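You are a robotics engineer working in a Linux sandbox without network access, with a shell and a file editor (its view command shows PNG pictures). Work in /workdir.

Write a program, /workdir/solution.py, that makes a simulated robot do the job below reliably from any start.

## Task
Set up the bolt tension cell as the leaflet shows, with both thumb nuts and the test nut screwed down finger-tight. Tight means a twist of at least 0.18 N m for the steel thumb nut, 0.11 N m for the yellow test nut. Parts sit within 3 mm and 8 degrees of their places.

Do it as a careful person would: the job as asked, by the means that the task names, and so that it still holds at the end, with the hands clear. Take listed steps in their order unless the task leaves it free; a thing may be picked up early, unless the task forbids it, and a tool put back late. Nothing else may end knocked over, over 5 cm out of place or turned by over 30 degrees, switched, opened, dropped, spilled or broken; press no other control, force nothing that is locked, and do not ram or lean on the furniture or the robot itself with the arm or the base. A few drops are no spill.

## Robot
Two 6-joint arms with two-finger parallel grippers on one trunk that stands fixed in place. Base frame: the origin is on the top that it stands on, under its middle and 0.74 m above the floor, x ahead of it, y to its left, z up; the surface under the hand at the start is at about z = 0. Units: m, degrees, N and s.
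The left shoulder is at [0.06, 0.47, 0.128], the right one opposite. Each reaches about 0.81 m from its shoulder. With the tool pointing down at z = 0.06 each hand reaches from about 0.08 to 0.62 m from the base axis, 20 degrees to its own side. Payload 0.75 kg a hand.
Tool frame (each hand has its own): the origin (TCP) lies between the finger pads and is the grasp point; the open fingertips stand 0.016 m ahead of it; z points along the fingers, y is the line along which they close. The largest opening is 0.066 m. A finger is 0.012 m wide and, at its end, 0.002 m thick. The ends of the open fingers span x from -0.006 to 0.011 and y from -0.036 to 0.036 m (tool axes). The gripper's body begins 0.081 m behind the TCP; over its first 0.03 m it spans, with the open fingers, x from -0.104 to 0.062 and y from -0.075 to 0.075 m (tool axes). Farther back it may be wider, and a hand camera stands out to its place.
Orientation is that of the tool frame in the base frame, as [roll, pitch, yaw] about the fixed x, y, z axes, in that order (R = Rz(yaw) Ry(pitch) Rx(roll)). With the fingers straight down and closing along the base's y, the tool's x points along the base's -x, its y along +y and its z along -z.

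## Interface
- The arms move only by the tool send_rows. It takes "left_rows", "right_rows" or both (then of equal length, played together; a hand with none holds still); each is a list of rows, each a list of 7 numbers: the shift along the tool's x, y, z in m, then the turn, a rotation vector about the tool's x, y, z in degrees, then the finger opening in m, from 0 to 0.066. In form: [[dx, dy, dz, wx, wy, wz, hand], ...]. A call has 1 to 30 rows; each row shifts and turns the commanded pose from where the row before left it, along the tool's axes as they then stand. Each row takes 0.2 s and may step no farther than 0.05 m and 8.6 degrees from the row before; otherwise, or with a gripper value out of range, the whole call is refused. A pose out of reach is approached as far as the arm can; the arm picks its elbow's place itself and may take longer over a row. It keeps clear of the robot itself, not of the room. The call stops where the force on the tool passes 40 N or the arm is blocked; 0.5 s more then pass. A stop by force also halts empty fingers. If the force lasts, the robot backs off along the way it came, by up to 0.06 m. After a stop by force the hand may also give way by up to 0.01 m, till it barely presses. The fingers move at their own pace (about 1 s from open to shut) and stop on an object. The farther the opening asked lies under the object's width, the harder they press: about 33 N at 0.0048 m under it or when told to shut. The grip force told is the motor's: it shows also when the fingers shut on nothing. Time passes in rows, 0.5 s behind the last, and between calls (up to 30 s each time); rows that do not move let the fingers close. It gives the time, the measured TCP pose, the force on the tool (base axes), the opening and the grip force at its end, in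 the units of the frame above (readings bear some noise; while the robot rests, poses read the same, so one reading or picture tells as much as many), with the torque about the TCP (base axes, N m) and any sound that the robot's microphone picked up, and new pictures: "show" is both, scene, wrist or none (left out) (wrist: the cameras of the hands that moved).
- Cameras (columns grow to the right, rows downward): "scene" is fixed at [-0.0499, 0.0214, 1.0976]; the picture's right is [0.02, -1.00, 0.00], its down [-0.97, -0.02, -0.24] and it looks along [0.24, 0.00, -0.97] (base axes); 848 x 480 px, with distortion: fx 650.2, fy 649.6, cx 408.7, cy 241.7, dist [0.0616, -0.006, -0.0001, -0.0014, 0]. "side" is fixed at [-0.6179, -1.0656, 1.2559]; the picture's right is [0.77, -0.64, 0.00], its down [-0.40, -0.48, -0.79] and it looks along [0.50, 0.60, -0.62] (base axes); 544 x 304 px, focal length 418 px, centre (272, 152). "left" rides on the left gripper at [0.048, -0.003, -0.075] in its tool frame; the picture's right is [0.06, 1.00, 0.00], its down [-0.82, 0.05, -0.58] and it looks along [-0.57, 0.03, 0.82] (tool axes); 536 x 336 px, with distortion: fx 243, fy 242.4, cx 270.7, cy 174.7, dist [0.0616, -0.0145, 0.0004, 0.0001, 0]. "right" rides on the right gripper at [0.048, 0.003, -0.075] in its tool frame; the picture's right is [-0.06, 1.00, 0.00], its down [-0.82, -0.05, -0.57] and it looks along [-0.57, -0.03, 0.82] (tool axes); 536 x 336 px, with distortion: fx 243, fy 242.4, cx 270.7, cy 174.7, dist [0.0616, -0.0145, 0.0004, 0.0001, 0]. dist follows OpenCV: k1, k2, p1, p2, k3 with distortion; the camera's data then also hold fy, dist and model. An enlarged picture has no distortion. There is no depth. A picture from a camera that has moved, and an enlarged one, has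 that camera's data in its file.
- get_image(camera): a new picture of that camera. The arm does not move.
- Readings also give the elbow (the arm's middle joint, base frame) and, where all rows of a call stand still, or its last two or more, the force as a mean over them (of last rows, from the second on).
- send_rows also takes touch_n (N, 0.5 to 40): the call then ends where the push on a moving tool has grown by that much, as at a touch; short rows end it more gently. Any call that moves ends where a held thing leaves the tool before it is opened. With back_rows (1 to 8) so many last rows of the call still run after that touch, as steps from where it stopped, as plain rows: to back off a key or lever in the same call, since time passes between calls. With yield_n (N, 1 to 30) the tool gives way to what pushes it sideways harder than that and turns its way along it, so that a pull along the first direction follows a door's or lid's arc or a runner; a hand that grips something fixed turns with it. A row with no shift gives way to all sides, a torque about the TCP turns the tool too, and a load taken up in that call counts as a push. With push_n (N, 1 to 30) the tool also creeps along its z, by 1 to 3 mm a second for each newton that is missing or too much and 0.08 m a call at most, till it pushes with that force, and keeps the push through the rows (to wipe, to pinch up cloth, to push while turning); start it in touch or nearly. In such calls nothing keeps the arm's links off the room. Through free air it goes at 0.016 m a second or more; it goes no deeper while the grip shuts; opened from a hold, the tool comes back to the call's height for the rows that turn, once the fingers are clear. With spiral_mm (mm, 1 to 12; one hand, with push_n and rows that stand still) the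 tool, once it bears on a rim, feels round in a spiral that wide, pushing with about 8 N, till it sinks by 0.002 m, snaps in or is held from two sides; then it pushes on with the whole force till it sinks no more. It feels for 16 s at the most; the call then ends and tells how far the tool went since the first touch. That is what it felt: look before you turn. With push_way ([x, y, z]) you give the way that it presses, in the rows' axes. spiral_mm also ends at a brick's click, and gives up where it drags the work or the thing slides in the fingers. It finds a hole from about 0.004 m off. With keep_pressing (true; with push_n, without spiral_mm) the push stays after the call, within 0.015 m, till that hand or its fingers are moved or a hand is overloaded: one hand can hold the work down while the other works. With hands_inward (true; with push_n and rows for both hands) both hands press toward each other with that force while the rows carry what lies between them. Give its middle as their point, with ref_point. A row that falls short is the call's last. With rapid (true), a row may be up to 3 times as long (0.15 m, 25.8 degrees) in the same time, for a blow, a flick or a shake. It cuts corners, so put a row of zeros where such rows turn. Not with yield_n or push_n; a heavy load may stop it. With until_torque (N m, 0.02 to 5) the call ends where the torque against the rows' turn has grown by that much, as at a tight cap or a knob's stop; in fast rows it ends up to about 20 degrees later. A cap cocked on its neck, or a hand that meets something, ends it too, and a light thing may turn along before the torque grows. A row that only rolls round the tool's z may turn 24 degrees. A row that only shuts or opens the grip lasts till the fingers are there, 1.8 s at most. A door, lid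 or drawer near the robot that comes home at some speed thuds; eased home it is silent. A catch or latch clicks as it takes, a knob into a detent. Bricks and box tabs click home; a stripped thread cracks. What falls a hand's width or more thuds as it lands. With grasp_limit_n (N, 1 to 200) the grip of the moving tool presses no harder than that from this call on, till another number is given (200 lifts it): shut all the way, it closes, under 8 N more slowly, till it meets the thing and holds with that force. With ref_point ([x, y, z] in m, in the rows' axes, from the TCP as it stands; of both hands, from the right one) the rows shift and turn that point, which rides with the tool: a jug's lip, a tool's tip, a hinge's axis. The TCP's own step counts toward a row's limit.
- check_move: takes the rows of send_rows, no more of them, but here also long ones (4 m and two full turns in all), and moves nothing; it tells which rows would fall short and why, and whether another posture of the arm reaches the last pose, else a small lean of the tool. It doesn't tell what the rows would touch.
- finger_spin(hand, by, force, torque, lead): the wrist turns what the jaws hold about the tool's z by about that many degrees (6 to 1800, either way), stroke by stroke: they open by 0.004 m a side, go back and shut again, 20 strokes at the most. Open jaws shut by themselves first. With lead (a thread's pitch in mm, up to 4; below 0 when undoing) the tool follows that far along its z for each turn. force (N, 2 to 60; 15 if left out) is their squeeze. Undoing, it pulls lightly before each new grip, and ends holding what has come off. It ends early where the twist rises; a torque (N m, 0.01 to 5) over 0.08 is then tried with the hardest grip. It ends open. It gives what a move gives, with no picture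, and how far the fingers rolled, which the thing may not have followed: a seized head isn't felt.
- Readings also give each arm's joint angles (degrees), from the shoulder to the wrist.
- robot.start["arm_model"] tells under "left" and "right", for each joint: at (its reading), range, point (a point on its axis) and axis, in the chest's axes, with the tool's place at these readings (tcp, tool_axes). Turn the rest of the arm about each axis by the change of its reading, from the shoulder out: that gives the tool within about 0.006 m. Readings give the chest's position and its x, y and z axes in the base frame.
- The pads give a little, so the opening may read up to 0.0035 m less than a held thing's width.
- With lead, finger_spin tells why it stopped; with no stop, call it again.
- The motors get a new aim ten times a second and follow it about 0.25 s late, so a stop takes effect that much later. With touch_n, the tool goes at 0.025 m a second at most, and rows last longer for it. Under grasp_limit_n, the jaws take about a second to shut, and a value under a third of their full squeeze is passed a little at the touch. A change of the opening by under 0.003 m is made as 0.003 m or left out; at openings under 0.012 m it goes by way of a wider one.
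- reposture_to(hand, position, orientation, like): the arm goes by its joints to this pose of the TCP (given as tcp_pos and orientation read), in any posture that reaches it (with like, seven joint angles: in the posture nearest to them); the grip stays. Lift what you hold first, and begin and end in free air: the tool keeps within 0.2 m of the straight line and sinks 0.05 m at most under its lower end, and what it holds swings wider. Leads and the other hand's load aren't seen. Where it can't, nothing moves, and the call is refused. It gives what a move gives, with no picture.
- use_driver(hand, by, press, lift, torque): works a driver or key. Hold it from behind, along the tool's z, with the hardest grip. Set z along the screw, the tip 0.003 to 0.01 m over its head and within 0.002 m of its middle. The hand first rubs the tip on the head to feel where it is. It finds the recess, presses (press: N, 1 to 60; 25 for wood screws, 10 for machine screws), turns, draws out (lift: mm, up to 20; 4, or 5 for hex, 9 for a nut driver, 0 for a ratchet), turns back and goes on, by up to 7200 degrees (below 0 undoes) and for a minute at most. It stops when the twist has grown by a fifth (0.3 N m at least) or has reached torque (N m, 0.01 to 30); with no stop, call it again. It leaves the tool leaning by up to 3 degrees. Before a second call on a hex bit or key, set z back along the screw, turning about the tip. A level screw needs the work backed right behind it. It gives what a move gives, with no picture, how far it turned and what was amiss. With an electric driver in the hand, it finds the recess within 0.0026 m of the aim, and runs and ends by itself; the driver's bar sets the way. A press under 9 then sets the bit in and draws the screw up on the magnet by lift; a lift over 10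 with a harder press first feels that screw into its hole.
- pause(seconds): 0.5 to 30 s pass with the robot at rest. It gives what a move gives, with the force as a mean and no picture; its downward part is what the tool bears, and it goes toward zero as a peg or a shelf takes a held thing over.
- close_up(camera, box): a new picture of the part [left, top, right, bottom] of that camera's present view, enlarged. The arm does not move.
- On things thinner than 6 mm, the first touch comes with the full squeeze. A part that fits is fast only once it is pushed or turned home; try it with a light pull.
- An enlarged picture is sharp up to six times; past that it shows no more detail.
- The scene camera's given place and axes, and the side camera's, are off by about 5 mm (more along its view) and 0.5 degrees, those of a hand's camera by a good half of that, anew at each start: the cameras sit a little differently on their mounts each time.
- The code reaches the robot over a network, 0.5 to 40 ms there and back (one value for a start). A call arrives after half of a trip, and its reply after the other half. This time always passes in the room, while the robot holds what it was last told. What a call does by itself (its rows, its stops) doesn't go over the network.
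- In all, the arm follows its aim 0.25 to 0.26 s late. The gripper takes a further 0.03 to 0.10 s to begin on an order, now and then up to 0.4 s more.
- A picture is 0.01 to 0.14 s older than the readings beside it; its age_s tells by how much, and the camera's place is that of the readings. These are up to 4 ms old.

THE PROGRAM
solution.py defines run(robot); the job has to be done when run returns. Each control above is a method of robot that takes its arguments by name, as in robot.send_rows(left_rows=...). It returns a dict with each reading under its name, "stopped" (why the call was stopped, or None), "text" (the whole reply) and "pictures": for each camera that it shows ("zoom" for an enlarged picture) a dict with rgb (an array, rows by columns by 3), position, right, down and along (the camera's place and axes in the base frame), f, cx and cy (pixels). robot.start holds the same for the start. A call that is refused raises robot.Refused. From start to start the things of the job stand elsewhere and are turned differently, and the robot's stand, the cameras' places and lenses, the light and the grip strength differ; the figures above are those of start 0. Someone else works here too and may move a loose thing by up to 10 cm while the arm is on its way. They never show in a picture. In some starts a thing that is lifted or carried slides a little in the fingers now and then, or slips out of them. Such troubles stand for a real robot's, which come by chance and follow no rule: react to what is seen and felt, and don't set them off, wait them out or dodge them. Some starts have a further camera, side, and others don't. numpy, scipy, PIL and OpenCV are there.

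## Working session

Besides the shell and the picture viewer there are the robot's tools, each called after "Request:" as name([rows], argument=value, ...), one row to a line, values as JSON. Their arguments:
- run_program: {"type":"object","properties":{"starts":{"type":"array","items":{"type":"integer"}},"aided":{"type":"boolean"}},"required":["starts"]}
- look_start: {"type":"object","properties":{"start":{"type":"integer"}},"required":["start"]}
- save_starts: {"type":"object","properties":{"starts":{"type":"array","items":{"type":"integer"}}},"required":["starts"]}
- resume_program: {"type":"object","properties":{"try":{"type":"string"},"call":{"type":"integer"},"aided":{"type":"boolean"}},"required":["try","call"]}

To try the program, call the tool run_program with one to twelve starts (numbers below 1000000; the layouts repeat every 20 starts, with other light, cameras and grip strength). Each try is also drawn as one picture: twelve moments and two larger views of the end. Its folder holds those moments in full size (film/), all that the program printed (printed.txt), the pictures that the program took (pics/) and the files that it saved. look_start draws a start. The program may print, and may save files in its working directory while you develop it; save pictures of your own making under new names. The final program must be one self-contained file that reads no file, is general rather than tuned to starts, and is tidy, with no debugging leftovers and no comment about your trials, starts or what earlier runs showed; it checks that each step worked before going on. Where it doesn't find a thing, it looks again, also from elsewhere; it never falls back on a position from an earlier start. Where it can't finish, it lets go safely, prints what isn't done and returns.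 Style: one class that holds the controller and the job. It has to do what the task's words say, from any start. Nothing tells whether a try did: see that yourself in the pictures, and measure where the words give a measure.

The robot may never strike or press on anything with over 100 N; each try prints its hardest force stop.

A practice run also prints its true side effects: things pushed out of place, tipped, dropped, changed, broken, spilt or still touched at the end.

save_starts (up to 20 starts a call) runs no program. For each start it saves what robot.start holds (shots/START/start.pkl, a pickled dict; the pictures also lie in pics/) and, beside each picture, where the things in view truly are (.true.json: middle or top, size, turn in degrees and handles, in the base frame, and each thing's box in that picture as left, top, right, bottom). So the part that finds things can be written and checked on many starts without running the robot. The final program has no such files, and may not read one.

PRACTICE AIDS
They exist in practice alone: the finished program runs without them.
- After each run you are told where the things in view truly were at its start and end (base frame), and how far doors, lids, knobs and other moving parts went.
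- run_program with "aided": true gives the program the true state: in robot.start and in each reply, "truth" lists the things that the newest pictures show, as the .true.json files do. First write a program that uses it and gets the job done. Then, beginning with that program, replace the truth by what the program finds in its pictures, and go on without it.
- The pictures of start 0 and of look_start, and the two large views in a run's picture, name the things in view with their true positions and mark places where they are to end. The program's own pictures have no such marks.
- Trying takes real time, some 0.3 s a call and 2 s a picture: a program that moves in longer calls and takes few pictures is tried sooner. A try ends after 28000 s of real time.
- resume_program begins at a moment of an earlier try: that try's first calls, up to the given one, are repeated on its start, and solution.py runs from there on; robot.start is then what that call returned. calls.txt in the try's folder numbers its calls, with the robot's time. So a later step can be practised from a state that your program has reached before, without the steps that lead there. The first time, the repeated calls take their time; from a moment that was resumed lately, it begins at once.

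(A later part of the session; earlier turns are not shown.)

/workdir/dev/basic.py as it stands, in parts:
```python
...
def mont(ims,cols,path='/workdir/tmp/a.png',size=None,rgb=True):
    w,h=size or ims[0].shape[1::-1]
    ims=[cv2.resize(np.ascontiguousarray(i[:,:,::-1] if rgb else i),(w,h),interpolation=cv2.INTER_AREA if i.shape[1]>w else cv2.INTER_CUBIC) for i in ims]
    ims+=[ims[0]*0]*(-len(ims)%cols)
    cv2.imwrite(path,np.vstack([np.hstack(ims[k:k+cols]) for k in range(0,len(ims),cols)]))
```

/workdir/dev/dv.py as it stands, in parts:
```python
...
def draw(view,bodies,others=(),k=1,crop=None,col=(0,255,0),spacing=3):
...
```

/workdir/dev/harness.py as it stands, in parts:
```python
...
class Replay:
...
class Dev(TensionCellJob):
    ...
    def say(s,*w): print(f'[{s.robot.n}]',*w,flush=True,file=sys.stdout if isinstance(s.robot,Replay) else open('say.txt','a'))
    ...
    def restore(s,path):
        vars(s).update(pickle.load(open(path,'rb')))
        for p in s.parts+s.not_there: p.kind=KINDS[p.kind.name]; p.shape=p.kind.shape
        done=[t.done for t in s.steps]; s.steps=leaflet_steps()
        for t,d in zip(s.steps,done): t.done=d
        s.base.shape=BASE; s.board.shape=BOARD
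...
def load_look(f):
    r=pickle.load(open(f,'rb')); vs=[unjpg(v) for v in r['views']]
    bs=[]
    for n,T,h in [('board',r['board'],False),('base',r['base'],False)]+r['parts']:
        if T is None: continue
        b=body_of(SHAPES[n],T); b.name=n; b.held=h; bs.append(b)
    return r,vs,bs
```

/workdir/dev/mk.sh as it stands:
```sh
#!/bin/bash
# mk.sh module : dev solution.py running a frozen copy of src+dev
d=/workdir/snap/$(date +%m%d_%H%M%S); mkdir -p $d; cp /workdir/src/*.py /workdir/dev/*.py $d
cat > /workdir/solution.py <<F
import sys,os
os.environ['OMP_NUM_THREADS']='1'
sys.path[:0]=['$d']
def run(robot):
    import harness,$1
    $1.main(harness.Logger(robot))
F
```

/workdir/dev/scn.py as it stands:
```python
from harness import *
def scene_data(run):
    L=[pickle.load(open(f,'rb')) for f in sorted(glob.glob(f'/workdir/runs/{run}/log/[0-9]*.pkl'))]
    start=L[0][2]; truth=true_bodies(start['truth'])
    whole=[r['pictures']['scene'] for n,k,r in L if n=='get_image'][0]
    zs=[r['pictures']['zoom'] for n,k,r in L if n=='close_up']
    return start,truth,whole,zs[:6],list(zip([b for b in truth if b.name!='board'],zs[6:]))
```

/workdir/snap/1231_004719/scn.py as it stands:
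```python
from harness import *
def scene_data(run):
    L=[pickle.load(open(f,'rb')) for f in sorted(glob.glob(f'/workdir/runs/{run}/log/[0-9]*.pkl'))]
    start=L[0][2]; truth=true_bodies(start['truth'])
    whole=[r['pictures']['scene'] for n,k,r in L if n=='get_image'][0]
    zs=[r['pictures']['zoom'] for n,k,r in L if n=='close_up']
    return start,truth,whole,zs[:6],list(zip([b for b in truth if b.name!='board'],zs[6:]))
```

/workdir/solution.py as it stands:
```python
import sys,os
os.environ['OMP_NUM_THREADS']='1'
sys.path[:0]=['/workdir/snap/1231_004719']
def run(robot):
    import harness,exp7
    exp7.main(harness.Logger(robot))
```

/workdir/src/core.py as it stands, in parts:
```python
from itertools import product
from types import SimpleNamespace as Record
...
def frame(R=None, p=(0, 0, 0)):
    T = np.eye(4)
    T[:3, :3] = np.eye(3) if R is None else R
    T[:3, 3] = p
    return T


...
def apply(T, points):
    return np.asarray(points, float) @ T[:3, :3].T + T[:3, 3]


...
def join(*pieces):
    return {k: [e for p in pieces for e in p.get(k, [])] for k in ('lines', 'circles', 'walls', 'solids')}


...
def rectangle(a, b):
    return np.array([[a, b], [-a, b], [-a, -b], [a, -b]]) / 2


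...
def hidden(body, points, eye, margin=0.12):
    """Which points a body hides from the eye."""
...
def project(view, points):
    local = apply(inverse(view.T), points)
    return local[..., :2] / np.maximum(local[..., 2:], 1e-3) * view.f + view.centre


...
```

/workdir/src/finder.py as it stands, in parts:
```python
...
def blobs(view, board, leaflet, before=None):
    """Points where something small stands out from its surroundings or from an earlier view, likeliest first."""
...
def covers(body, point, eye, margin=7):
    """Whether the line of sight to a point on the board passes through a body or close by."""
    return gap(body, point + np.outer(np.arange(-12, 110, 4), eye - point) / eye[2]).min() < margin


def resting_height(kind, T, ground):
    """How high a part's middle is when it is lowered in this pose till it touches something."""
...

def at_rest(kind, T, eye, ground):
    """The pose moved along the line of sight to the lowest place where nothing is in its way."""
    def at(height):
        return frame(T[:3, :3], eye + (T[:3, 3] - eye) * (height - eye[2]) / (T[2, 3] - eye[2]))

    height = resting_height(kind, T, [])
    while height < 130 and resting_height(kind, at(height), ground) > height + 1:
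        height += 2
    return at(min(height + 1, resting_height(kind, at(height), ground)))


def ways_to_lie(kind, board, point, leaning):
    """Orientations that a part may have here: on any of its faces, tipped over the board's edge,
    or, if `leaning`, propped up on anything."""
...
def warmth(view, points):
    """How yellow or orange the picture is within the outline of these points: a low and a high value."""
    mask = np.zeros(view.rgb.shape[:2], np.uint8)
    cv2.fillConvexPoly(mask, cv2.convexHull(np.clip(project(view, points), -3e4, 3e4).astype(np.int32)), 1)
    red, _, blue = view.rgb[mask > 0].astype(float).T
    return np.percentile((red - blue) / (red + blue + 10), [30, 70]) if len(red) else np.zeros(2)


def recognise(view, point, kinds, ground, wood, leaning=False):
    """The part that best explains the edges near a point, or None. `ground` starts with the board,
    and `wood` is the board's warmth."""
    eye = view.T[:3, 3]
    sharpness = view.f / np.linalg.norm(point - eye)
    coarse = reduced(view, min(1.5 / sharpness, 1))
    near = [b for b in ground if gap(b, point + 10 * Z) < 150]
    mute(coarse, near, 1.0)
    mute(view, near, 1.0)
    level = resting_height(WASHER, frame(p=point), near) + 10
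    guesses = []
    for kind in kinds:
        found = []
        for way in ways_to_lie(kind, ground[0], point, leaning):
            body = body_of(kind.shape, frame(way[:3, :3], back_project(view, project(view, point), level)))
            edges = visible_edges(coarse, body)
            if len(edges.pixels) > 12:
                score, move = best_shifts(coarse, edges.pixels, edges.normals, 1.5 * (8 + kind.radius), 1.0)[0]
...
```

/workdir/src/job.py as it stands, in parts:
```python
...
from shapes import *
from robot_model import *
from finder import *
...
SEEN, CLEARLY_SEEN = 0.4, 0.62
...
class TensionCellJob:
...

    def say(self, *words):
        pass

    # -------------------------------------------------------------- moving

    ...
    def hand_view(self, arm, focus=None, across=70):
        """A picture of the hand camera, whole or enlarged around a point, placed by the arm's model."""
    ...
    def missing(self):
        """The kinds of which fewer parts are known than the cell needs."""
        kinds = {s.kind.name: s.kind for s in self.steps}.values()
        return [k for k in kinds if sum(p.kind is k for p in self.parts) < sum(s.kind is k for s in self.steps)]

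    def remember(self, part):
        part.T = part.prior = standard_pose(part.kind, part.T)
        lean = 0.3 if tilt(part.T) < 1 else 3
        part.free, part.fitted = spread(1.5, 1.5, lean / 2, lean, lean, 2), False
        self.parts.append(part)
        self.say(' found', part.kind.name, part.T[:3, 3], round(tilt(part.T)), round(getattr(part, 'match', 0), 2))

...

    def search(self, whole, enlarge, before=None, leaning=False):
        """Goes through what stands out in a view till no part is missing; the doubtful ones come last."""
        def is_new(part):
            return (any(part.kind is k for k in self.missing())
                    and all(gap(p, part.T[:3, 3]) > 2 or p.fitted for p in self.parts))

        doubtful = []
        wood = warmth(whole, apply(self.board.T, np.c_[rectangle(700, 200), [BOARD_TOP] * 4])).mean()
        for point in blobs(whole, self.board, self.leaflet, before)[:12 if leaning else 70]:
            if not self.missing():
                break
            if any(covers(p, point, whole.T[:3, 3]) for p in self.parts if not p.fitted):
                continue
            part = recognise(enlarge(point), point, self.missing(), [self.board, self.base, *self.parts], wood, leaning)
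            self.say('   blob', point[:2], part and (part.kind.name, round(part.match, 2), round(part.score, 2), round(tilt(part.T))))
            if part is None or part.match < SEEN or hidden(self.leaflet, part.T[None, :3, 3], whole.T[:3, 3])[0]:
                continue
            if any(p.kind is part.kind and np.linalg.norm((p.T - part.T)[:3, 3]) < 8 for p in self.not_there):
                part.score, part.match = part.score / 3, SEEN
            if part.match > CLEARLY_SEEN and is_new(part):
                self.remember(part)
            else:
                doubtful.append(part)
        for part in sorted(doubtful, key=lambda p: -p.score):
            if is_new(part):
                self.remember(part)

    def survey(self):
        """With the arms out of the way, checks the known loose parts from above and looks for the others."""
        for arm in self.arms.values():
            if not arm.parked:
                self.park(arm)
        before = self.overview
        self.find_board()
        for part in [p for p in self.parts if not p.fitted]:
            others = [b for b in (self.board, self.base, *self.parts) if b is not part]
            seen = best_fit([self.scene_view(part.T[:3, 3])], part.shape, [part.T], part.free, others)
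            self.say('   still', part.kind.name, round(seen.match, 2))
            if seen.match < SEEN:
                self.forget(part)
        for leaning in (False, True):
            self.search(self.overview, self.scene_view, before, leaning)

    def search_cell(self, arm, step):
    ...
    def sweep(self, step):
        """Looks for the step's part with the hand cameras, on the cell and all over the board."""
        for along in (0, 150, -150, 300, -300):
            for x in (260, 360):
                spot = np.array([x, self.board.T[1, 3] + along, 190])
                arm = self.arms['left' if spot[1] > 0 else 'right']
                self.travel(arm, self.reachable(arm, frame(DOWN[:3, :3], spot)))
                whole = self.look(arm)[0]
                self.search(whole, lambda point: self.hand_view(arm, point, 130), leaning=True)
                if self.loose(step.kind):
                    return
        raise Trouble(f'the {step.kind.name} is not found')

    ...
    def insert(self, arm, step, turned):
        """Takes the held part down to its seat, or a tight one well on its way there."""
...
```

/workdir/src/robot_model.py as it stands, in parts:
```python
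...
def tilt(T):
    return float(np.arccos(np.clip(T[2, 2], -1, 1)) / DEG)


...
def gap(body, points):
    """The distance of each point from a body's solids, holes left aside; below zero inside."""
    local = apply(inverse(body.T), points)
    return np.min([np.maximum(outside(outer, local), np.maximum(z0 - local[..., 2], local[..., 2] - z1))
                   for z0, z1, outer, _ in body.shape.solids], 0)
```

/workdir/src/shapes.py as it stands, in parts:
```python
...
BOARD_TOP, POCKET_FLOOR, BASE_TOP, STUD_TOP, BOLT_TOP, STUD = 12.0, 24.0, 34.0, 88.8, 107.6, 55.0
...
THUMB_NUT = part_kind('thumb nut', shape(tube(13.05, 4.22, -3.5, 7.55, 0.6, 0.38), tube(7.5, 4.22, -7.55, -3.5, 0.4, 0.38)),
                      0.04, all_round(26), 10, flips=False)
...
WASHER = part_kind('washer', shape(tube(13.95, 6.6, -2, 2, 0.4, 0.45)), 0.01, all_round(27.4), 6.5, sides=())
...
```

```bash
cd /workdir; cat tmp/t6.py; echo ------; cat tmp/t7.py; echo ------; cat dev/harness.py; echo -----; cat dev/full.py; cat py; nproc; free -g
```

```text
from scn import *
from finder import *
import sys
def setup(whole):
    v=make_view(whole); T=search_board(v)
    board=body_of(BOARD,T,spread(8,8,0,0,0,1.5))
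    fit([v],[board],None,(4,2.5))
    cam=body_of(None,v.T,spread(5,5,8,.5,.5,.5))
    both=body_of(shape(vars(BOARD),vars(BASE)),board.T,spread(30,30,0,0,0,3))
    fit([v],[both],cam,(3,1.8,1.1,.8))
    return v,body_of(BOARD,both.T),body_of(BASE,both.T)
if __name__=='__main__':
  ims=[]
  for st in map(int,sys.argv[1:]):
    start,truth,whole,tiles,zs=scene_data(f'016_start{st}')
    v,board,base=setup(whole)
    leaf=body_of(LEAFLET,board.T@LEAFLET_ON_BOARD,spread(8,20,0,2,0,1.5,board.T)); fit([v],[leaf],None,(10,6,3,1.5))
    print(st,'leaf',difference(leaf.T,leaf.prior)*K,agreement([v],[leaf]))
    tb=[b for b in truth if b.name=='board'][0]; fix=board.T@inverse(tb.T)
    wood=np.mean(warmth(v,apply(board.T,np.c_[rectangle(700,200),[12]*4])))
    for b,z in zs:
        if b.name=='base': continue
        t0=time.time()
        zv=make_view(z); zv.T=v.T
        p=back_project(v,project(v,apply(fix,b.T[:3,3])),12)+[4,-3,0]
        r=recognise(zv,p,list(KINDS.values()),[board,base],wood)
        if r is None: print('  ',b.name,'NONE'); ims.append(draw(zv,[],crop=(project(zv,p),80),k=1)); continue
        print('  ',b.name.ljust(10),'OK ' if r.kind.name==b.name else '!!!',r.kind.name.ljust(10),'match %.2f score %.2f tilt %3.0f'%(r.match,r.score,tilt(r.T)),(r.T[:3,3]-apply(fix,b.T[:3,3])),warmth(zv,apply(r.T,r.kind.hull))-wood,'%.1fs'%(time.time()-t0))
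        ims.append(draw(zv,[r],crop=(project(zv,p),80),k=1))
  mont(ims,11)
------
from scn import *
from t6 import setup
import sys
class R: pass
for st in map(int,sys.argv[1:]):
    start,truth,whole,tiles,zs=scene_data(f'016_start{st}')
    r=Replay(f'016_start{st}'); j=Dev(r); j.say=lambda *a:None
    v,j.board,j.base=setup(whole); j.leaflet=body_of(LEAFLET,j.board.T@LEAFLET_ON_BOARD); j.furniture+=[j.board,j.base,j.leaflet]
    tb=[b for b in truth if b.name=='board'][0]; fix=j.board.T@inverse(tb.T)
    wood=np.mean(warmth(v,apply(j.board.T,np.c_[rectangle(700,200),[12]*4])))
    for b,z in zs:
        if b.name=='base': continue
        zv=make_view(z); zv.T=v.T
        p=back_project(v,project(v,apply(fix,b.T[:3,3])),12)+[4,-3,0]
        q=recognise(zv,p,[KINDS[b.name]],[j.board,j.base],wood); j.remember(q)
    print('start',st,j.board.T[:2,3])
    for step in j.steps:
        part=max(j.loose(step.kind),key=lambda p:step.x*(inverse(j.base.T)@p.T)[0,3])
        for k in range(4):
            t0=time.time(); pl=j.plan_fitting(part,step); direct=pl is not None and pl.cost<25
            if not direct:
                try: pl=j.plan_move(part,step)
                except Trouble as e: print('   !!',e); break
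            a=pl.arm
            if not direct or pl.cost>4 or tilt(part.T)>3: print('  ',part.kind.name.ljust(9),'direct' if direct else 'MOVE',a.side,'%.1f'%pl.cost,part.T[:3,3],round(tilt(part.T)),'->',pl.goal[:3,3],'tool tilt',round(180-tilt(pl.start@pl.grasp.T)),round(180-tilt(pl.goal@pl.grasp.T)),'gc %.1f'%pl.grasp.cost,'clr',[round(j.clearance(apply(T@pl.grasp.T,HAND_BODY),part)) for T in(pl.start,pl.goal)],'%.1fs'%(time.time()-t0))
            if direct: break
            part.T=standard_pose(part.kind,raised(pl.goal,-4))
        part.T=j.seat(step); part.fitted=True
------
import sys,pickle,os,time,traceback,glob
from dv import *
import job
from job import *
K=np.array([1,1,1,57.3,57.3,57.3])
def slim(r,keep):
    if keep or 'pictures' not in r: return r
    return {**r,'pictures':{}}
class Logger:
    """robot proxy that stores each reply (pictures only if keep)"""
    def __init__(s,robot,keep=False):
        s.r=robot; s.start=robot.start; s.Refused=robot.Refused; s.n=0; os.makedirs('log',exist_ok=True); s.keep=keep
        pickle.dump(('start',{},robot.start),open('log/0000.pkl','wb')); s.last=robot.start
    def __getattr__(s,name):
        def call(**k):
            r=getattr(s.r,name)(**k); s.n+=1
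            if 'time' in r: s.last=r
            pickle.dump((name,k,slim(r,s.keep)),open(f'log/{s.n:04d}.pkl','wb'))
            return r
        return call
class End(BaseException): pass
class Replay:
    class Refused(Exception): pass
    def __init__(s,run,stop=10**9,n=0):
        s.d=f'/workdir/runs/{run}/log'; s.n=0; s.start=s.load()[2]; s.stop=stop; s.last=s.start; s.n=n
    def load(s):
        p=f'{s.d}/{s.n:04d}.pkl'
        if not os.path.exists(p): raise End('no more')
        return pickle.load(open(p,'rb'))
    def __getattr__(s,name):
        def call(**k):
            s.n+=1
            if s.n>s.stop: raise End('stop')
            nm,kk,r=s.load()
            if nm!=name: raise End(f'diverged at {s.n}: {name} vs {nm}')
            if 'time' in r: s.last=r
            return r
        return call
def jpg(v):
    d={k:x for k,x in vars(v).items() if k not in('cache','shadow','rgb')}
    d['jpg']=cv2.imencode('.jpg',v.rgb,[cv2.IMWRITE_JPEG_QUALITY,96])[1]; d['shadow']=None if v.shadow is None else cv2.imencode('.png',v.shadow)[1]
    return d
def unjpg(d):
    d=dict(d)
    if 'jpg' in d:
        d['rgb']=cv2.imdecode(d.pop('jpg'),1); d['shadow']=None if d['shadow'] is None else cv2.imdecode(d['shadow'],0)
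    return Record(**d,cache={})
class Dev(TensionCellJob):
    dump=True
    def say(s,*w): print(f'[{s.robot.n}]',*w,flush=True,file=sys.stdout if isinstance(s.robot,Replay) else open('say.txt','a'))
    def store(s,vs,arm=None,subject=None):
        if not s.dump or isinstance(s.robot,Replay): return
        rec=dict(parts=[(p.kind.name,p.T,bool(arm) and p is arm.held) for p in s.parts],base=s.base.T,board=s.board.T,views=[jpg(v) for v in vs])
        if arm: rec.update(side=arm.side,tool=s.true_pose(arm),mount=arm.mount,reading=arm.reading,held=arm.held and arm.held.kind.name,grip=arm.grip)
        pickle.dump(rec,open(f'log/look_{s.robot.n:04d}.pkl','wb'))
    def look(s,arm,subject=None,focus=None,across=70):
        vs=super().look(arm,subject,focus,across); s.store(vs,arm); return vs
    def fit_held(s,arm,views):
        try: super().fit_held(arm,views)
        except Trouble: s.store(views,arm); raise
    def scene_view(s,focus):
        v=super().scene_view(focus); s.store([v]); return v
    def find_board(s):
        super().find_board(); s.store([s.overview])
    def carry_out(s,step):
        if not step.done: s.checkpoint(step.kind.name); super().carry_out(step)
    def recover(s,step):
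        s.say('!! recover',traceback.format_exc()[-200:] if False else '',s.robot.last.get('stopped')); s.checkpoint('recover'); super().recover(step)
    def checkpoint(s,tag):
        if s.overview is not None: s.overview.cache={}
        st={k:v for k,v in vars(s).items() if k!='robot'}
        if not isinstance(s.robot,Replay): pickle.dump(st,open(f'log/state_{s.robot.n:04d}.pkl','wb'))
        s.say('== checkpoint',tag,'t',s.robot.last.get('time'),'cpu %.0f'%time.process_time())
    def restore(s,path):
        vars(s).update(pickle.load(open(path,'rb')))
        for p in s.parts+s.not_there: p.kind=KINDS[p.kind.name]; p.shape=p.kind.shape
        done=[t.done for t in s.steps]; s.steps=leaflet_steps()
        for t,d in zip(s.steps,done): t.done=d
        s.base.shape=BASE; s.board.shape=BOARD
    def seed(s,truth):
        for b in true_bodies(truth):
            if b.name=='board': s.board=b
            elif b.name=='base': s.base=b
            else: b.kind=KINDS[b.name]; b.match=1; s.remember(b)
        s.leaflet=body_of(LEAFLET,s.board.T@LEAFLET_ON_BOARD); s.furniture+=[s.board,s.base,s.leaflet]
def looks(run):
    for f in sorted(glob.glob(f'/workdir/runs/{run}/log/look_*.pkl')): yield int(f[-8:-4]),f
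def load_look(f):
    r=pickle.load(open(f,'rb')); vs=[unjpg(v) for v in r['views']]
    bs=[]
    for n,T,h in [('board',r['board'],False),('base',r['base'],False)]+r['parts']:
        if T is None: continue
        b=body_of(SHAPES[n],T); b.name=n; b.held=h; bs.append(b)
    return r,vs,bs
-----
from harness import *
def main(robot):
    j=Dev(robot)
    try: j.run()
    except Exception:
        j.say(traceback.format_exc()); raise
    finally: j.say('END t',robot.last.get('time'),'cpu %.0f'%time.process_time())
#!/bin/bash
rm -f /workdir/tmp/a.png
cd /workdir; PYTHONPATH=/workdir/dev:/workdir/src:$PYTHONPATH OMP_NUM_THREADS=1 OPENBLAS_NUM_THREADS=1 exec python3 "$@"
2
               total        used        free      shared  buff/cache   available
Mem:               3           0           3           0           0           3
Swap:              0           0           0
```

```bash
cd /workdir; grep -n "blob\|found\|still" runs/017_start59/say.txt | tail -60; ls runs/017_start59/log | grep -v "^[0-9]" | tail -30
```

```text
501:[565]    blob [469.98  59.99] None
502:[566]    blob [162.02 503.94] ('thumb nut', 0.35, np.float64(1.12), 90)
503:[567]    blob [180.01 111.99] ('thumb nut', 0.16, np.float64(-1.02), 90)
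504:[568]    blob [ 581.97 -579.93] ('thumb nut', 0.02, np.float64(-2.37), 90)
505:[569]    blob [ 26.03 361.96] ('thumb nut', 0.18, np.float64(-0.74), 90)
506:[570]    blob [180.01  36.  ] ('thumb nut', 0.2, np.float64(-0.53), 90)
507:[571]    blob [ 332.   -425.95] None
508:[572]    blob [20.03 32.  ] ('thumb nut', 0.45, np.float64(1.58), 87)
509:[573]    blob [ 619.96 -607.93] ('thumb nut', 0.12, np.float64(-1.29), 90)
510:[574]    blob [ 42.03 409.95] ('thumb nut', 0.11, np.float64(-1.42), 90)
511:[575]    blob [-17.96 631.92] ('thumb nut', 0.19, np.float64(-0.56), 90)
512:[576]    blob [276.   139.98] None
513:[577]    blob [ 50.03 457.95] ('thumb nut', 0.16, np.float64(-0.91), 90)
514:[578]    blob [ 86.03 407.95] ('thumb nut', 0.11, np.float64(-1.46), 90)
515:[579]    blob [106.02 557.93] ('thumb nut', 0.24, np.float64(-0.07), 90)
516:[580]    blob [ 182.01 -203.98] ('thumb nut', 0.09, np.float64(-1.78), 90)
517:[581]    blob [ 74.03 491.94] ('thumb nut', 0.11, np.float64(-1.46), 90)
518:[582]    blob [272.   -61.99] ('thumb nut', 0.15, np.float64(-0.99), 90)
519:[583]    blob [ 28.03 467.94] ('thumb nut', 0.13, np.float64(-1.25), 90)
520:[584]    blob [ 144.02 -313.96] None
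521:[585]    blob [ 16.03 -16.  ] ('thumb nut', 0.41, np.float64(1.71), 90)
522:[586]    blob [114.02 433.95] ('thumb nut', 0.13, np.float64(-1.41), 90)
523:[587]    blob [ 64.03 589.93] ('thumb nut', 0.16, np.float64(-0.91), 90)
524:[587]  found thumb nut [ 467.75 -301.22   13.18] 87 0.57
528:[589]    still bush 0.72
529:[590]    still test nut 0.78
530:[591]    still washer 0.88
531:[592]    still thumb nut 0.58
535:[594]    still bush 0.73
536:[595]    still test nut 0.78
537:[596]    still washer 0.88
538:[597]    still thumb nut 0.58
542:[599]    still bush 0.73
543:[600]    still test nut 0.78
544:[601]    still washer 0.89
545:[602]    still thumb nut 0.58
549:[604]    still bush 0.73
550:[605]    still test nut 0.77
551:[606]    still washer 0.89
552:[607]    still thumb nut 0.57
556:[609]    still bush 0.73
557:[610]    still test nut 0.78
558:[611]    still washer 0.89
559:[612]    still thumb nut 0.57
563:[614]    still bush 0.72
564:[615]    still test nut 0.78
565:[616]    still washer 0.89
566:[617]    still thumb nut 0.57
570:[619]    still bush 0.73
571:[620]    still test nut 0.78
572:[621]    still washer 0.89
573:[622]    still thumb nut 0.58
577:[624]    still bush 0.73
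578:[625]    still test nut 0.79
579:[626]    still washer 0.89
580:[627]    still thumb nut 0.58
584:[629]    still bush 0.73
585:[630]    still test nut 0.78
586:[631]    still washer 0.89
587:[632]    still thumb nut 0.58
look_0622.pkl
look_0623.pkl
look_0624.pkl
look_0625.pkl
look_0626.pkl
look_0627.pkl
look_0628.pkl
look_0629.pkl
look_0630.pkl
look_0631.pkl
look_0632.pkl
state_0066.pkl
state_0091.pkl
state_0121.pkl
state_0150.pkl
state_0178.pkl
state_0207.pkl
state_0238.pkl
state_0371.pkl
state_0427.pkl
state_0510.pkl
state_0587.pkl
state_0592.pkl
state_0597.pkl
state_0602.pkl
state_0607.pkl
state_0612.pkl
state_0617.pkl
state_0622.pkl
state_0627.pkl
```

```bash
cd /workdir; python3 - <<'E'
import re
p='src/finder.py'; s=open(p).read()
s=s.replace('''def at_rest(kind, T, eye, ground):
    """The pose moved along the line of sight to the lowest place where nothing is in its way."""
    def at(height):
        return frame(T[:3, :3], eye + (T[:3, 3] - eye) * (height - eye[2]) / (T[2, 3] - eye[2]))

    height = resting_height(kind, T, [])
    while height < 130 and resting_height(kind, at(height), ground) > height + 1:
        height += 2
    return at(min(height + 1, resting_height(kind, at(height), ground)))
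''','''def at_rest(kind, T, eye, ground):
    """The pose moved along the line of sight to the lowest place where it is in view and nothing is in its way."""
    def at(height):
        return frame(T[:3, :3], eye + (T[:3, 3] - eye) * (height - eye[2]) / (T[2, 3] - eye[2]))

    def is_covered(pose):
        return np.any([hidden(body, apply(pose, kind.hull[::3]), eye) for body in ground], 0).mean() > 0.75

    height = resting_height(kind, T, [])
    while height < 130 and (resting_height(kind, at(height), ground) > height + 1 or is_covered(at(height))):
        height += 2
    return at(min(height + 1, resting_height(kind, at(height), ground)))
''')
s=s.replace("level = resting_height(WASHER, frame(p=point), near) + 10","level = at_rest(WASHER, frame(p=point), eye, near)[2, 3] + 8")
open(p,'w').write(s)
E
cat > tmp/t8.py <<'E'
from harness import *
from finder import *
import sys
run='017_start59'
r=Replay(run); j=Dev(r); j.restore(f'/workdir/runs/{run}/log/state_0510.pkl')
for p in j.parts: print(p.kind.name,p.fitted,p.T[:3,3])
_,(whole,),_=load_look(f'/workdir/runs/{run}/log/look_0515.pkl')
wood = warmth(whole, apply(j.board.T, np.c_[rectangle(700, 200), [BOARD_TOP] * 4])).mean()
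import re
pts={int(m[1]):np.array([float(m[2]),float(m[3]),12]) for m in re.finditer(r'\[(\d+)\]\s+blob \[\s*(\S+)\s+([-\d.]+)',open(f'/workdir/runs/{run}/say.txt').read())}
ims=[]
ground=[j.board,j.base]+[p for p in j.parts if p.fitted]
for n in range(520,532):
  if n not in pts: continue
  for lean in (False,True):
    _,(v,),_=load_look(f'/workdir/runs/{run}/log/look_{n:04d}.pkl')
    t0=time.time()
    q=recognise(v,pts[n],[THUMB_NUT],ground,wood,lean)
    print(n,lean,pts[n],q and (round(q.match,2),round(q.score,2),round(tilt(q.T)),q.T[:3,3]),time.time()-t0)
    ims.append(draw(v,[q] if q else [],crop=(project(v,pts[n]),110),k=1))
mont(ims,6)
E
./py tmp/t8.py
```

```text
thumb nut True [315.04 -34.22  88.55]
bush False [476.81 240.93  10.94]
test nut False [ 455.17 -392.53    9.  ]
plate True [315.26 -89.34  75.79]
washer False [ 274.77 -239.     23.05]
sleeve True [ 315.1  -144.67   52.58]
bolt True [314.56 -89.79  74.07]
ring True [315.41 -89.21  60.15]
sleeve True [315.06 -34.35  52.61]
holder True [314.91 -89.45  36.01]Traceback (most recent call last):
  File "/workdir/tmp/t8.py", line 7, in <module>
    _,(whole,),_=load_look(f'/workdir/runs/{run}/log/look_0515.pkl')
      ^^^^^^^^
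ValueError: too many values to unpack (expected 1)
```

```bash
cd /workdir; sed -n 420,470p runs/017_start59/say.txt | cut -c1-150; sed -i 's/look_0515.pkl/look_0518.pkl/' tmp/t8.py; ls runs/017_start59/log | grep look_05[012]
```

```text
[482]    blob [367.99  43.99] None
[483]    blob [180.01 161.98] ('thumb nut', 0.18, np.float64(-0.66), 90)
[484]    blob [ 383.99 -467.94] None
[485]    blob [180.01 135.98] ('thumb nut', 0.15, np.float64(-0.98), 90)
[486]    blob [180.01  85.99] ('thumb nut', 0.29, np.float64(-0.32), 93)
[487]    blob [160.02 413.95] ('thumb nut', 0.36, np.float64(1.2), 90)
[488]    blob [ 234.01 -131.98] None
[489]    blob [ 26.03 359.96] ('thumb nut', 0.18, np.float64(-0.68), 90)
[490]    blob [ 268.   -321.96] None
[491]    blob [236.01 -71.99] None
[492]    blob [ 142.02 -317.96] None
[493]    blob [180.01  47.99] ('thumb nut', 0.16, np.float64(-0.97), 90)
[494]    blob [ 76.03 515.94] ('thumb nut', 0.14, np.float64(-1.15), 90)
[495]    blob [ 619.96 -607.93] ('thumb nut', 0.13, np.float64(-1.09), 90)
[496]    blob [ 276.   -401.95] None
[497]    blob [469.98  57.99] None
[498]    blob [345.99  69.99] None
[499]    blob [ 581.97 -581.93] ('thumb nut', 0.02, np.float64(-2.34), 90)
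[500]    blob [619.96 551.93] ('thumb nut', 0.05, np.float64(-1.94), 0)
[501]    blob [541.97 137.98] ('thumb nut', 0.23, np.float64(-0.2), 90)
[502]    blob [-17.96 535.94] ('thumb nut', 0.22, np.float64(-0.37), 90)
[503]    blob [276.   139.98] None
[504]    blob [  0.04 -34.  ] ('thumb nut', 0.37, np.float64(1.28), 90)
[504]  found thumb nut [ 310.81 -164.6    47.05] 90 0.6
[504] plan thumb nut move right 3.18 [ 29.38   8.01 133.64  81.34  42.31  53.21] [ 85.54  27.88  98.31 -52.72  41.77  92.56] [210.26  30.93  23.55]
[507]   look right 0.72 2354 [-0.32  0.36 -0.04  0.19 -0.31  0.1 ] [0.05 0.05 0.08 0.05 0.03 0.04]
[507]   inspect thumb nut 0.43 [ 0.6   0.01 -0.05  0.03 -0.    0.01]
[510]   look right 0.53 2358 [-0.65 -0.04  0.4   0.39 -0.26 -0.04] [0.05 0.03 0.08 0.05 0.03 0.04]
[510]   inspect thumb nut 0.06 [-0.82  0.21 -0.35  0.14  0.16 -0.43]
[510] !! recover  None
[510] == checkpoint recover t 764.1 cpu 183
[515]   look right 0.79 2885 [ 0.01  0.04 -0.03  0.06 -0.08  0.07] [0.05 0.05 0.1  0.04 0.03 0.03]
[515]   in the cell 0.05 [ 313.05 -143.95   98.04]
[517] board [318.13 -87.6    0.  ] (0.7071753123606236, 721)
[518]    still bush 0.73
[519]    still test nut 0.78
[520]    still washer 0.89
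[521]    blob [433.98 299.96] ('thumb nut', 0.03, np.float64(-2.24), 90)
[522]    blob [ 421.99 -479.94] None
[523]    blob [198.01 -69.99] ('thumb nut', 0.15, np.float64(-1.09), 90)
[524]    blob [ 343.99 -131.98] ('thumb nut', 0.33, np.float64(0.85), 0)
[525]    blob [198.01 299.96] ('thumb nut', 0.18, np.float64(-0.8), 90)
[526]    blob [ 318.   -141.98] ('thumb nut', 0.32, np.float64(0.66), 0)
[527]    blob [338.   -45.99] None
[528]    blob [308.   -81.99] ('thumb nut', 0.13, np.float64(-1.37), 90)
[529]    blob [ 336.   -103.99] ('thumb nut', 0.22, np.float64(-0.38), 90)
[530]    blob [ 316.   -101.99] ('thumb nut', 0.2, np.float64(-1.38), 85)
[531]    blob [ 194.01 -345.96] ('thumb nut', 0.14, np.float64(-0.78), 90)
[532]    blob [ 200.01 -167.98] ('thumb nut', 0.4, np.float64(0.94), 87)
[533]    blob [467.98 -43.99] ('thumb nut', 0.29, np.float64(0.44), 90)
[534]    blob [449.98 -83.99] ('thumb nut', 0.26, np.float64(0.13), 90)
look_0500.pkl
look_0501.pkl
look_0502.pkl
look_0503.pkl
look_0504.pkl
look_0507.pkl
look_0510.pkl
look_0515.pkl
look_0517.pkl
look_0518.pkl
look_0519.pkl
look_0520.pkl
look_0521.pkl
look_0522.pkl
look_0523.pkl
look_0524.pkl
look_0525.pkl
look_0526.pkl
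look_0527.pkl
look_0528.pkl
look_0529.pkl
```

```bash
cd /workdir; sed -i 's/look_0518.pkl/look_0517.pkl/' tmp/t8.py; ./py tmp/t8.py
```

```text
thumb nut True [315.04 -34.22  88.55]
bush False [476.81 240.93  10.94]
test nut False [ 455.17 -392.53    9.  ]
plate True [315.26 -89.34  75.79]
washer False [ 274.77 -239.     23.05]
sleeve True [ 315.1  -144.67   52.58]
bolt True [314.56 -89.79  74.07]
ring True [315.41 -89.21  60.15]
sleeve True [315.06 -34.35  52.61]
holder True [314.91 -89.45  36.01]
521 False [433.98 299.96  12.  ] (0.04, np.float64(-2.17), 90, array([430.52, 299.96,  25.05])) 0.2857217788696289
521 True [433.98 299.96  12.  ] (0.04, np.float64(-2.17), 90, array([430.52, 299.96,  25.05])) 0.5025086402893066
522 False [ 421.99 -479.94   12.  ] None 0.17247962951660156
522 True [ 421.99 -479.94   12.  ] None 0.3163576126098633
523 False [198.01 -69.99  12.  ] (0.15, np.float64(-1.06), 90, array([208.65, -92.64,  25.05])) 0.520637035369873
523 True [198.01 -69.99  12.  ] (0.24, np.float64(-0.07), 0, array([196.59, -92.68,  19.55])) 0.895810604095459
524 False [ 343.99 -131.98   12.  ] (0.33, np.float64(0.82), 0, array([ 325.83, -137.96,   90.1 ])) 1.02189302444458
524 True [ 343.99 -131.98   12.  ] (0.73, np.float64(4.14), 32, array([ 325.22, -138.07,   91.03])) 2.1292946338653564
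525 False [198.01 299.96  12.  ] (0.13, np.float64(-1.25), 90, array([187.57, 276.67,  25.05])) 0.24971485137939453
525 True [198.01 299.96  12.  ] (0.13, np.float64(-1.25), 90, array([187.57, 276.67,  25.05])) 0.41416382789611816
526 False [ 318.   -141.98   12.  ] (0.32, np.float64(0.69), 0, array([ 325.86, -137.93,   90.1 ])) 0.6618144512176514
526 True [ 318.   -141.98   12.  ] (0.72, np.float64(4.02), 32, array([ 325.23, -138.05,   91.08])) 1.1097917556762695
527 False [338.   -45.99  12.  ] None 0.352006196975708
527 True [338.   -45.99  12.  ] (0.21, np.float64(-1.2), 41, array([308.78, -40.65, 106.52])) 1.589921236038208
528 False [308.   -81.99  12.  ] (0.15, np.float64(-1.18), 90, array([ 289.11, -112.07,   91.64])) 1.1416635513305664
528 True [308.   -81.99  12.  ] (0.14, np.float64(-1.16), 90, array([ 292.31, -107.07,   91.63])) 1.8784310817718506
529 False [ 336.   -103.99   12.  ] (0.21, np.float64(-0.45), 90, array([ 320.13, -129.6 ,   93.95])) 0.7336561679840088
529 True [ 336.   -103.99   12.  ] None 0.6172628402709961
530 False [ 316.   -101.99   12.  ] (0.2, np.float64(-1.38), 85, array([ 290.84, -127.04,   93.  ])) 0.7547206878662109
530 True [ 316.   -101.99   12.  ] (0.14, np.float64(-1.32), 90, array([ 289.41, -108.16,   92.58])) 1.5684125423431396
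531 False [ 194.01 -345.96   12.  ] (0.15, np.float64(-0.69), 90, array([ 175.84, -341.08,   13.05])) 0.32917237281799316
531 True [ 194.01 -345.96   12.  ] (0.15, np.float64(-0.69), 90, array([ 175.84, -341.08,   13.05])) 0.535942554473877
```

View /workdir/tmp/a.png

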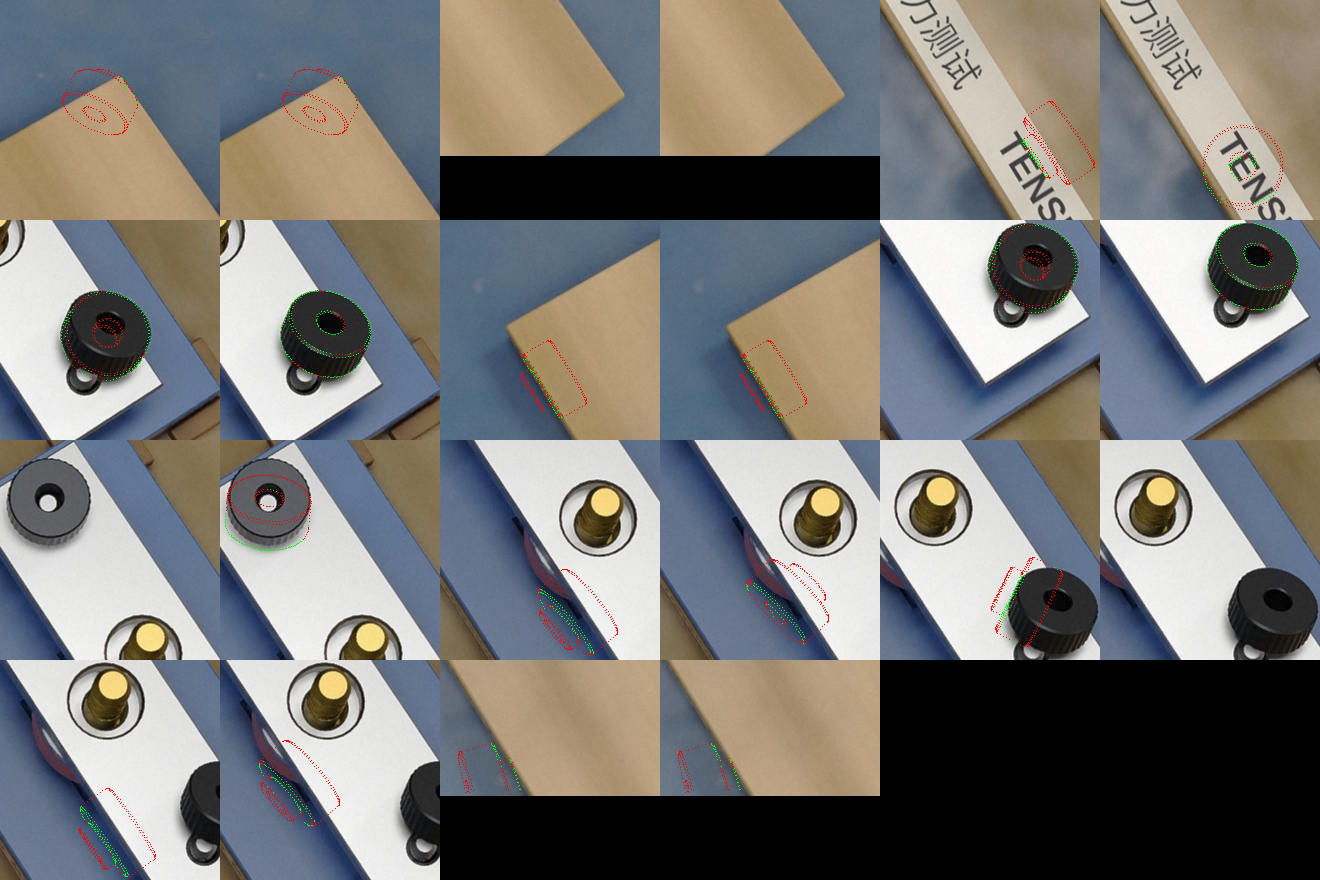

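```bash
cd /workdir; python3 - <<'E'
p='src/job.py'; s=open(p).read()
a=s.index("    def search(self, whole, enlarge"); b=s.index("    def survey(self):")
s=s[:a]+'''    def search(self, whole, enlarge, tries, before=None):
        """Goes through what stands out in a view till no part is missing, first for parts that lie flat,
        then for those that lean on something. Doubtful finds come last."""
        def is_new(part):
            return (any(part.kind is k for k in self.missing())
                    and all(gap(p, part.T[:3, 3]) > 2 or p.fitted for p in self.parts))

        def unexplained(count):
            fresh = (point for point in points[:tries] if self.missing()
                     and not any(covers(p, point, eye) for p in self.parts if not p.fitted))
            return islice(fresh, count)

        eye, doubtful = whole.T[:3, 3], []
        points = blobs(whole, self.board, self.leaflet, before)
        wood = warmth(whole, apply(self.board.T, np.c_[rectangle(700, 200), [BOARD_TOP] * 4])).mean()
        for leaning, count in ((False, tries), (True, 12)):
            for point in unexplained(count):
                part = recognise(enlarge(point), point, self.missing(), [self.board, self.base, *self.parts], wood, leaning)
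                self.say('   blob', point[:2], leaning, part and (part.kind.name, round(part.match, 2), round(part.score, 2), round(tilt(part.T))))
                if part is None or part.match < SEEN or hidden(self.leaflet, part.T[None, :3, 3], eye)[0]:
                    continue
                if any(p.kind is part.kind and np.linalg.norm((p.T - part.T)[:3, 3]) < 8 for p in self.not_there):
                    part.score, part.match = part.score / 3, SEEN
                if part.match > CLEARLY_SEEN and is_new(part):
                    self.remember(part)
                else:
                    doubtful.append(part)
        for part in sorted(doubtful, key=lambda p: -p.score):
            if is_new(part):
                self.remember(part)

'''+s[b:]
s=s.replace('''        for leaning in (False, True):
            self.search(self.overview, self.scene_view, before, leaning)
''','''        self.search(self.overview, self.scene_view, 70, before)
''')
s=s.replace("self.search(whole, lambda point: self.hand_view(arm, point, 130), leaning=True)","self.search(whole, lambda point: self.hand_view(arm, point, 130), 8)")
open(p,'w').write(s)
p='src/core.py'; s=open(p).read()
s=s.replace("from itertools import product","from itertools import islice, product")
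open(p,'w').write(s)
E
ls runs | grep 016 | tr '\n' ' '; ./py tmp/t6.py 20 24 28 29 35 38 39 2>&1 | grep -v "OK " ; ./py tmp/t6.py 29 | head -14
```

```text
016_start20 016_start24 016_start26 016_start28 016_start29 016_start30 016_start33 016_start35 016_start38 016_start39 20 leaf [-5.63 -0.76  0.    0.01  0.61  0.5 ] (0.7244077753665589, 198)
24 leaf [-2.08  1.52  0.   -0.02 -1.4  -0.6 ] (0.8272201565790714, 169)
28 leaf [  4.5  -20.25  -0.    -0.01  -1.59  -0.54] (0.7939894398121743, 285)
29 leaf [-1.11  0.12 -0.    0.01 -0.75 -0.01] (0.914451441553061, 207)
35 leaf [-3.39 -0.41  0.    0.01 -0.17  0.27] (0.8238317497074844, 209)
38 leaf [-1.68  1.25  0.   -0.01 -1.41 -0.71] (0.7900174899223436, 178)
39 leaf [ 1.37 -7.49 -0.    0.   -0.91  0.26] (0.8713530977857967, 215)
29 leaf [-1.11  0.12 -0.    0.01 -0.75 -0.01] (0.914451441553061, 207)
   holder     OK  holder     match 0.83 score 7.08 tilt   0 [-0.18  0.09  0.  ] [-0.2 -0.2] 1.9s
   bolt       OK  bolt       match 0.91 score 5.90 tilt   0 [-0.06  0.07  0.05] [-0.03  0.23] 1.9s
   ring       OK  ring       match 0.86 score 9.96 tilt   0 [-0.05  0.17  0.  ] [-0.18  0.18] 1.8s
   sleeve     OK  sleeve     match 0.90 score 5.49 tilt   0 [-0.23  0.03  0.  ] [-0.2   0.14] 1.9s
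   sleeve     OK  sleeve     match 0.92 score 5.63 tilt   0 [ 0.09 -0.42  0.  ] [-0.19  0.17] 1.6s
   plate      OK  plate      match 0.89 score 12.67 tilt   0 [ 0.07 -0.19  0.  ] [-0.17 -0.17] 2.0s
   bush       OK  bush       match 0.90 score 6.19 tilt   0 [-0.06  0.31  0.  ] [0.23 0.36] 1.7s
   washer     OK  washer     match 0.92 score 6.84 tilt   0 [-0.17 -0.4   0.  ] [-0.19  0.01] 2.2s
   thumb nut  OK  thumb nut  match 0.83 score 5.56 tilt   0 [-0.08  0.28  0.05] [-0.2  -0.17] 1.8s
   thumb nut  OK  thumb nut  match 0.52 score 2.95 tilt  90 [-0.06  0.35  0.05] [-0.25 -0.2 ] 2.7s
   test nut   OK  test nut   match 0.88 score 5.57 tilt   0 [ 0.17 -0.49  0.4 ] [-0.07  0.2 ] 2.9s
```

```bash
cd /workdir; cat > dev/build.py <<'E'
"""build.py [out]: concatenates src into one self-contained file without the say lines"""
import sys,re,ast
head=open('/workdir/src/head.txt').read()
out=[head.rstrip('\n')+'\n']
for k,name in enumerate(('core','shapes','robot_model','finder','job')):
    s=open(f'/workdir/src/{name}.py').read()
    s=re.sub(r'^from (core|shapes|robot_model|finder) import \*\n','',s,flags=re.M).lstrip('\n')
    s=s.replace("    def say(self, *words):\n        pass\n\n","")
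    s=re.sub(r'^\s*self\.say\(.*\n','',s,flags=re.M)
    out.append(s.rstrip('\n')+'\n')
text=out[0]+'\n'+'\n\n'.join(out[1:])
ast.parse(text); assert 'self.say' not in text and 'robot.last' not in text
open(sys.argv[1] if len(sys.argv)>1 else '/workdir/solution.py','w').write(text)
print(len(text.splitlines()),'lines, longest',max(map(len,text.splitlines())))
E
cat > src/head.txt <<'E'
"""Builds the bolt tension cell as its leaflet shows and screws its three nuts down finger-tight.

Things are found by fitting models of their edges to pictures. The same fits, in the hand cameras,
teach where each soft arm really is. Every step is looked at afterwards; when one has gone wrong,
the hands are freed, the table is surveyed anew and the step is taken again. Lengths are in mm.
"""
E
./py dev/build.py tmp/built.py; python3 -c "import sys; sys.path.insert(0,'tmp'); import built"; ./py tmp/t7.py 38 39 29 35; dev/mk.sh full
```

```text
1742 lines, longest 132
start 38 [306.99 -36.05]
   ring      direct left 2.1 [449.03 216.24  18.58] 24 -> [306.99 -36.05  59.  ] tool tilt 26 20 gc 1.2 clr [9, 36] 0.2s
   test nut  MOVE right 12.4 [ 451.16 -299.31    9.  ] 90 -> [201.94  23.86  21.4 ] tool tilt 35 55 gc 8.8 clr [14, 12] 1.2s
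start 39 [309.93 -83.59]
   thumb nut MOVE left 0.0 [267.07 241.78  19.55] 0 -> [204.8    6.25  23.55] tool tilt 0 0 gc 0.0 clr [85, 10] 0.8s
   bush      MOVE left 3.3 [472.43 248.    11.12] 90 -> [204.89 -53.75  28.  ] tool tilt 40 50 gc 2.8 clr [14, 34] 1.2s
   test nut  MOVE right 10.5 [ 450.86 -386.95    9.  ] 90 -> [204.8    6.25  21.4 ] tool tilt 35 55 gc 8.8 clr [20, 12] 0.5s
start 29 [312.56  65.43]
   thumb nut MOVE right 3.4 [169.88 -99.55  13.05] 90 -> [207.63  35.19  23.55] tool tilt 40 50 gc 2.8 clr [16, 23] 0.8s
   test nut  MOVE right 3.4 [ 395.68 -348.87    5.4 ] 0 -> [207.77 -24.81  21.4 ] tool tilt 0 0 gc 0.0 clr [70, 17] 1.6s
start 35 [313.16 -33.42]
   holder    MOVE left 3.9 [157.07 197.11  14.  ] 90 -> [327.73 176.61  28.  ] tool tilt 40 50 gc 2.8 clr [17, 12] 0.5s
```

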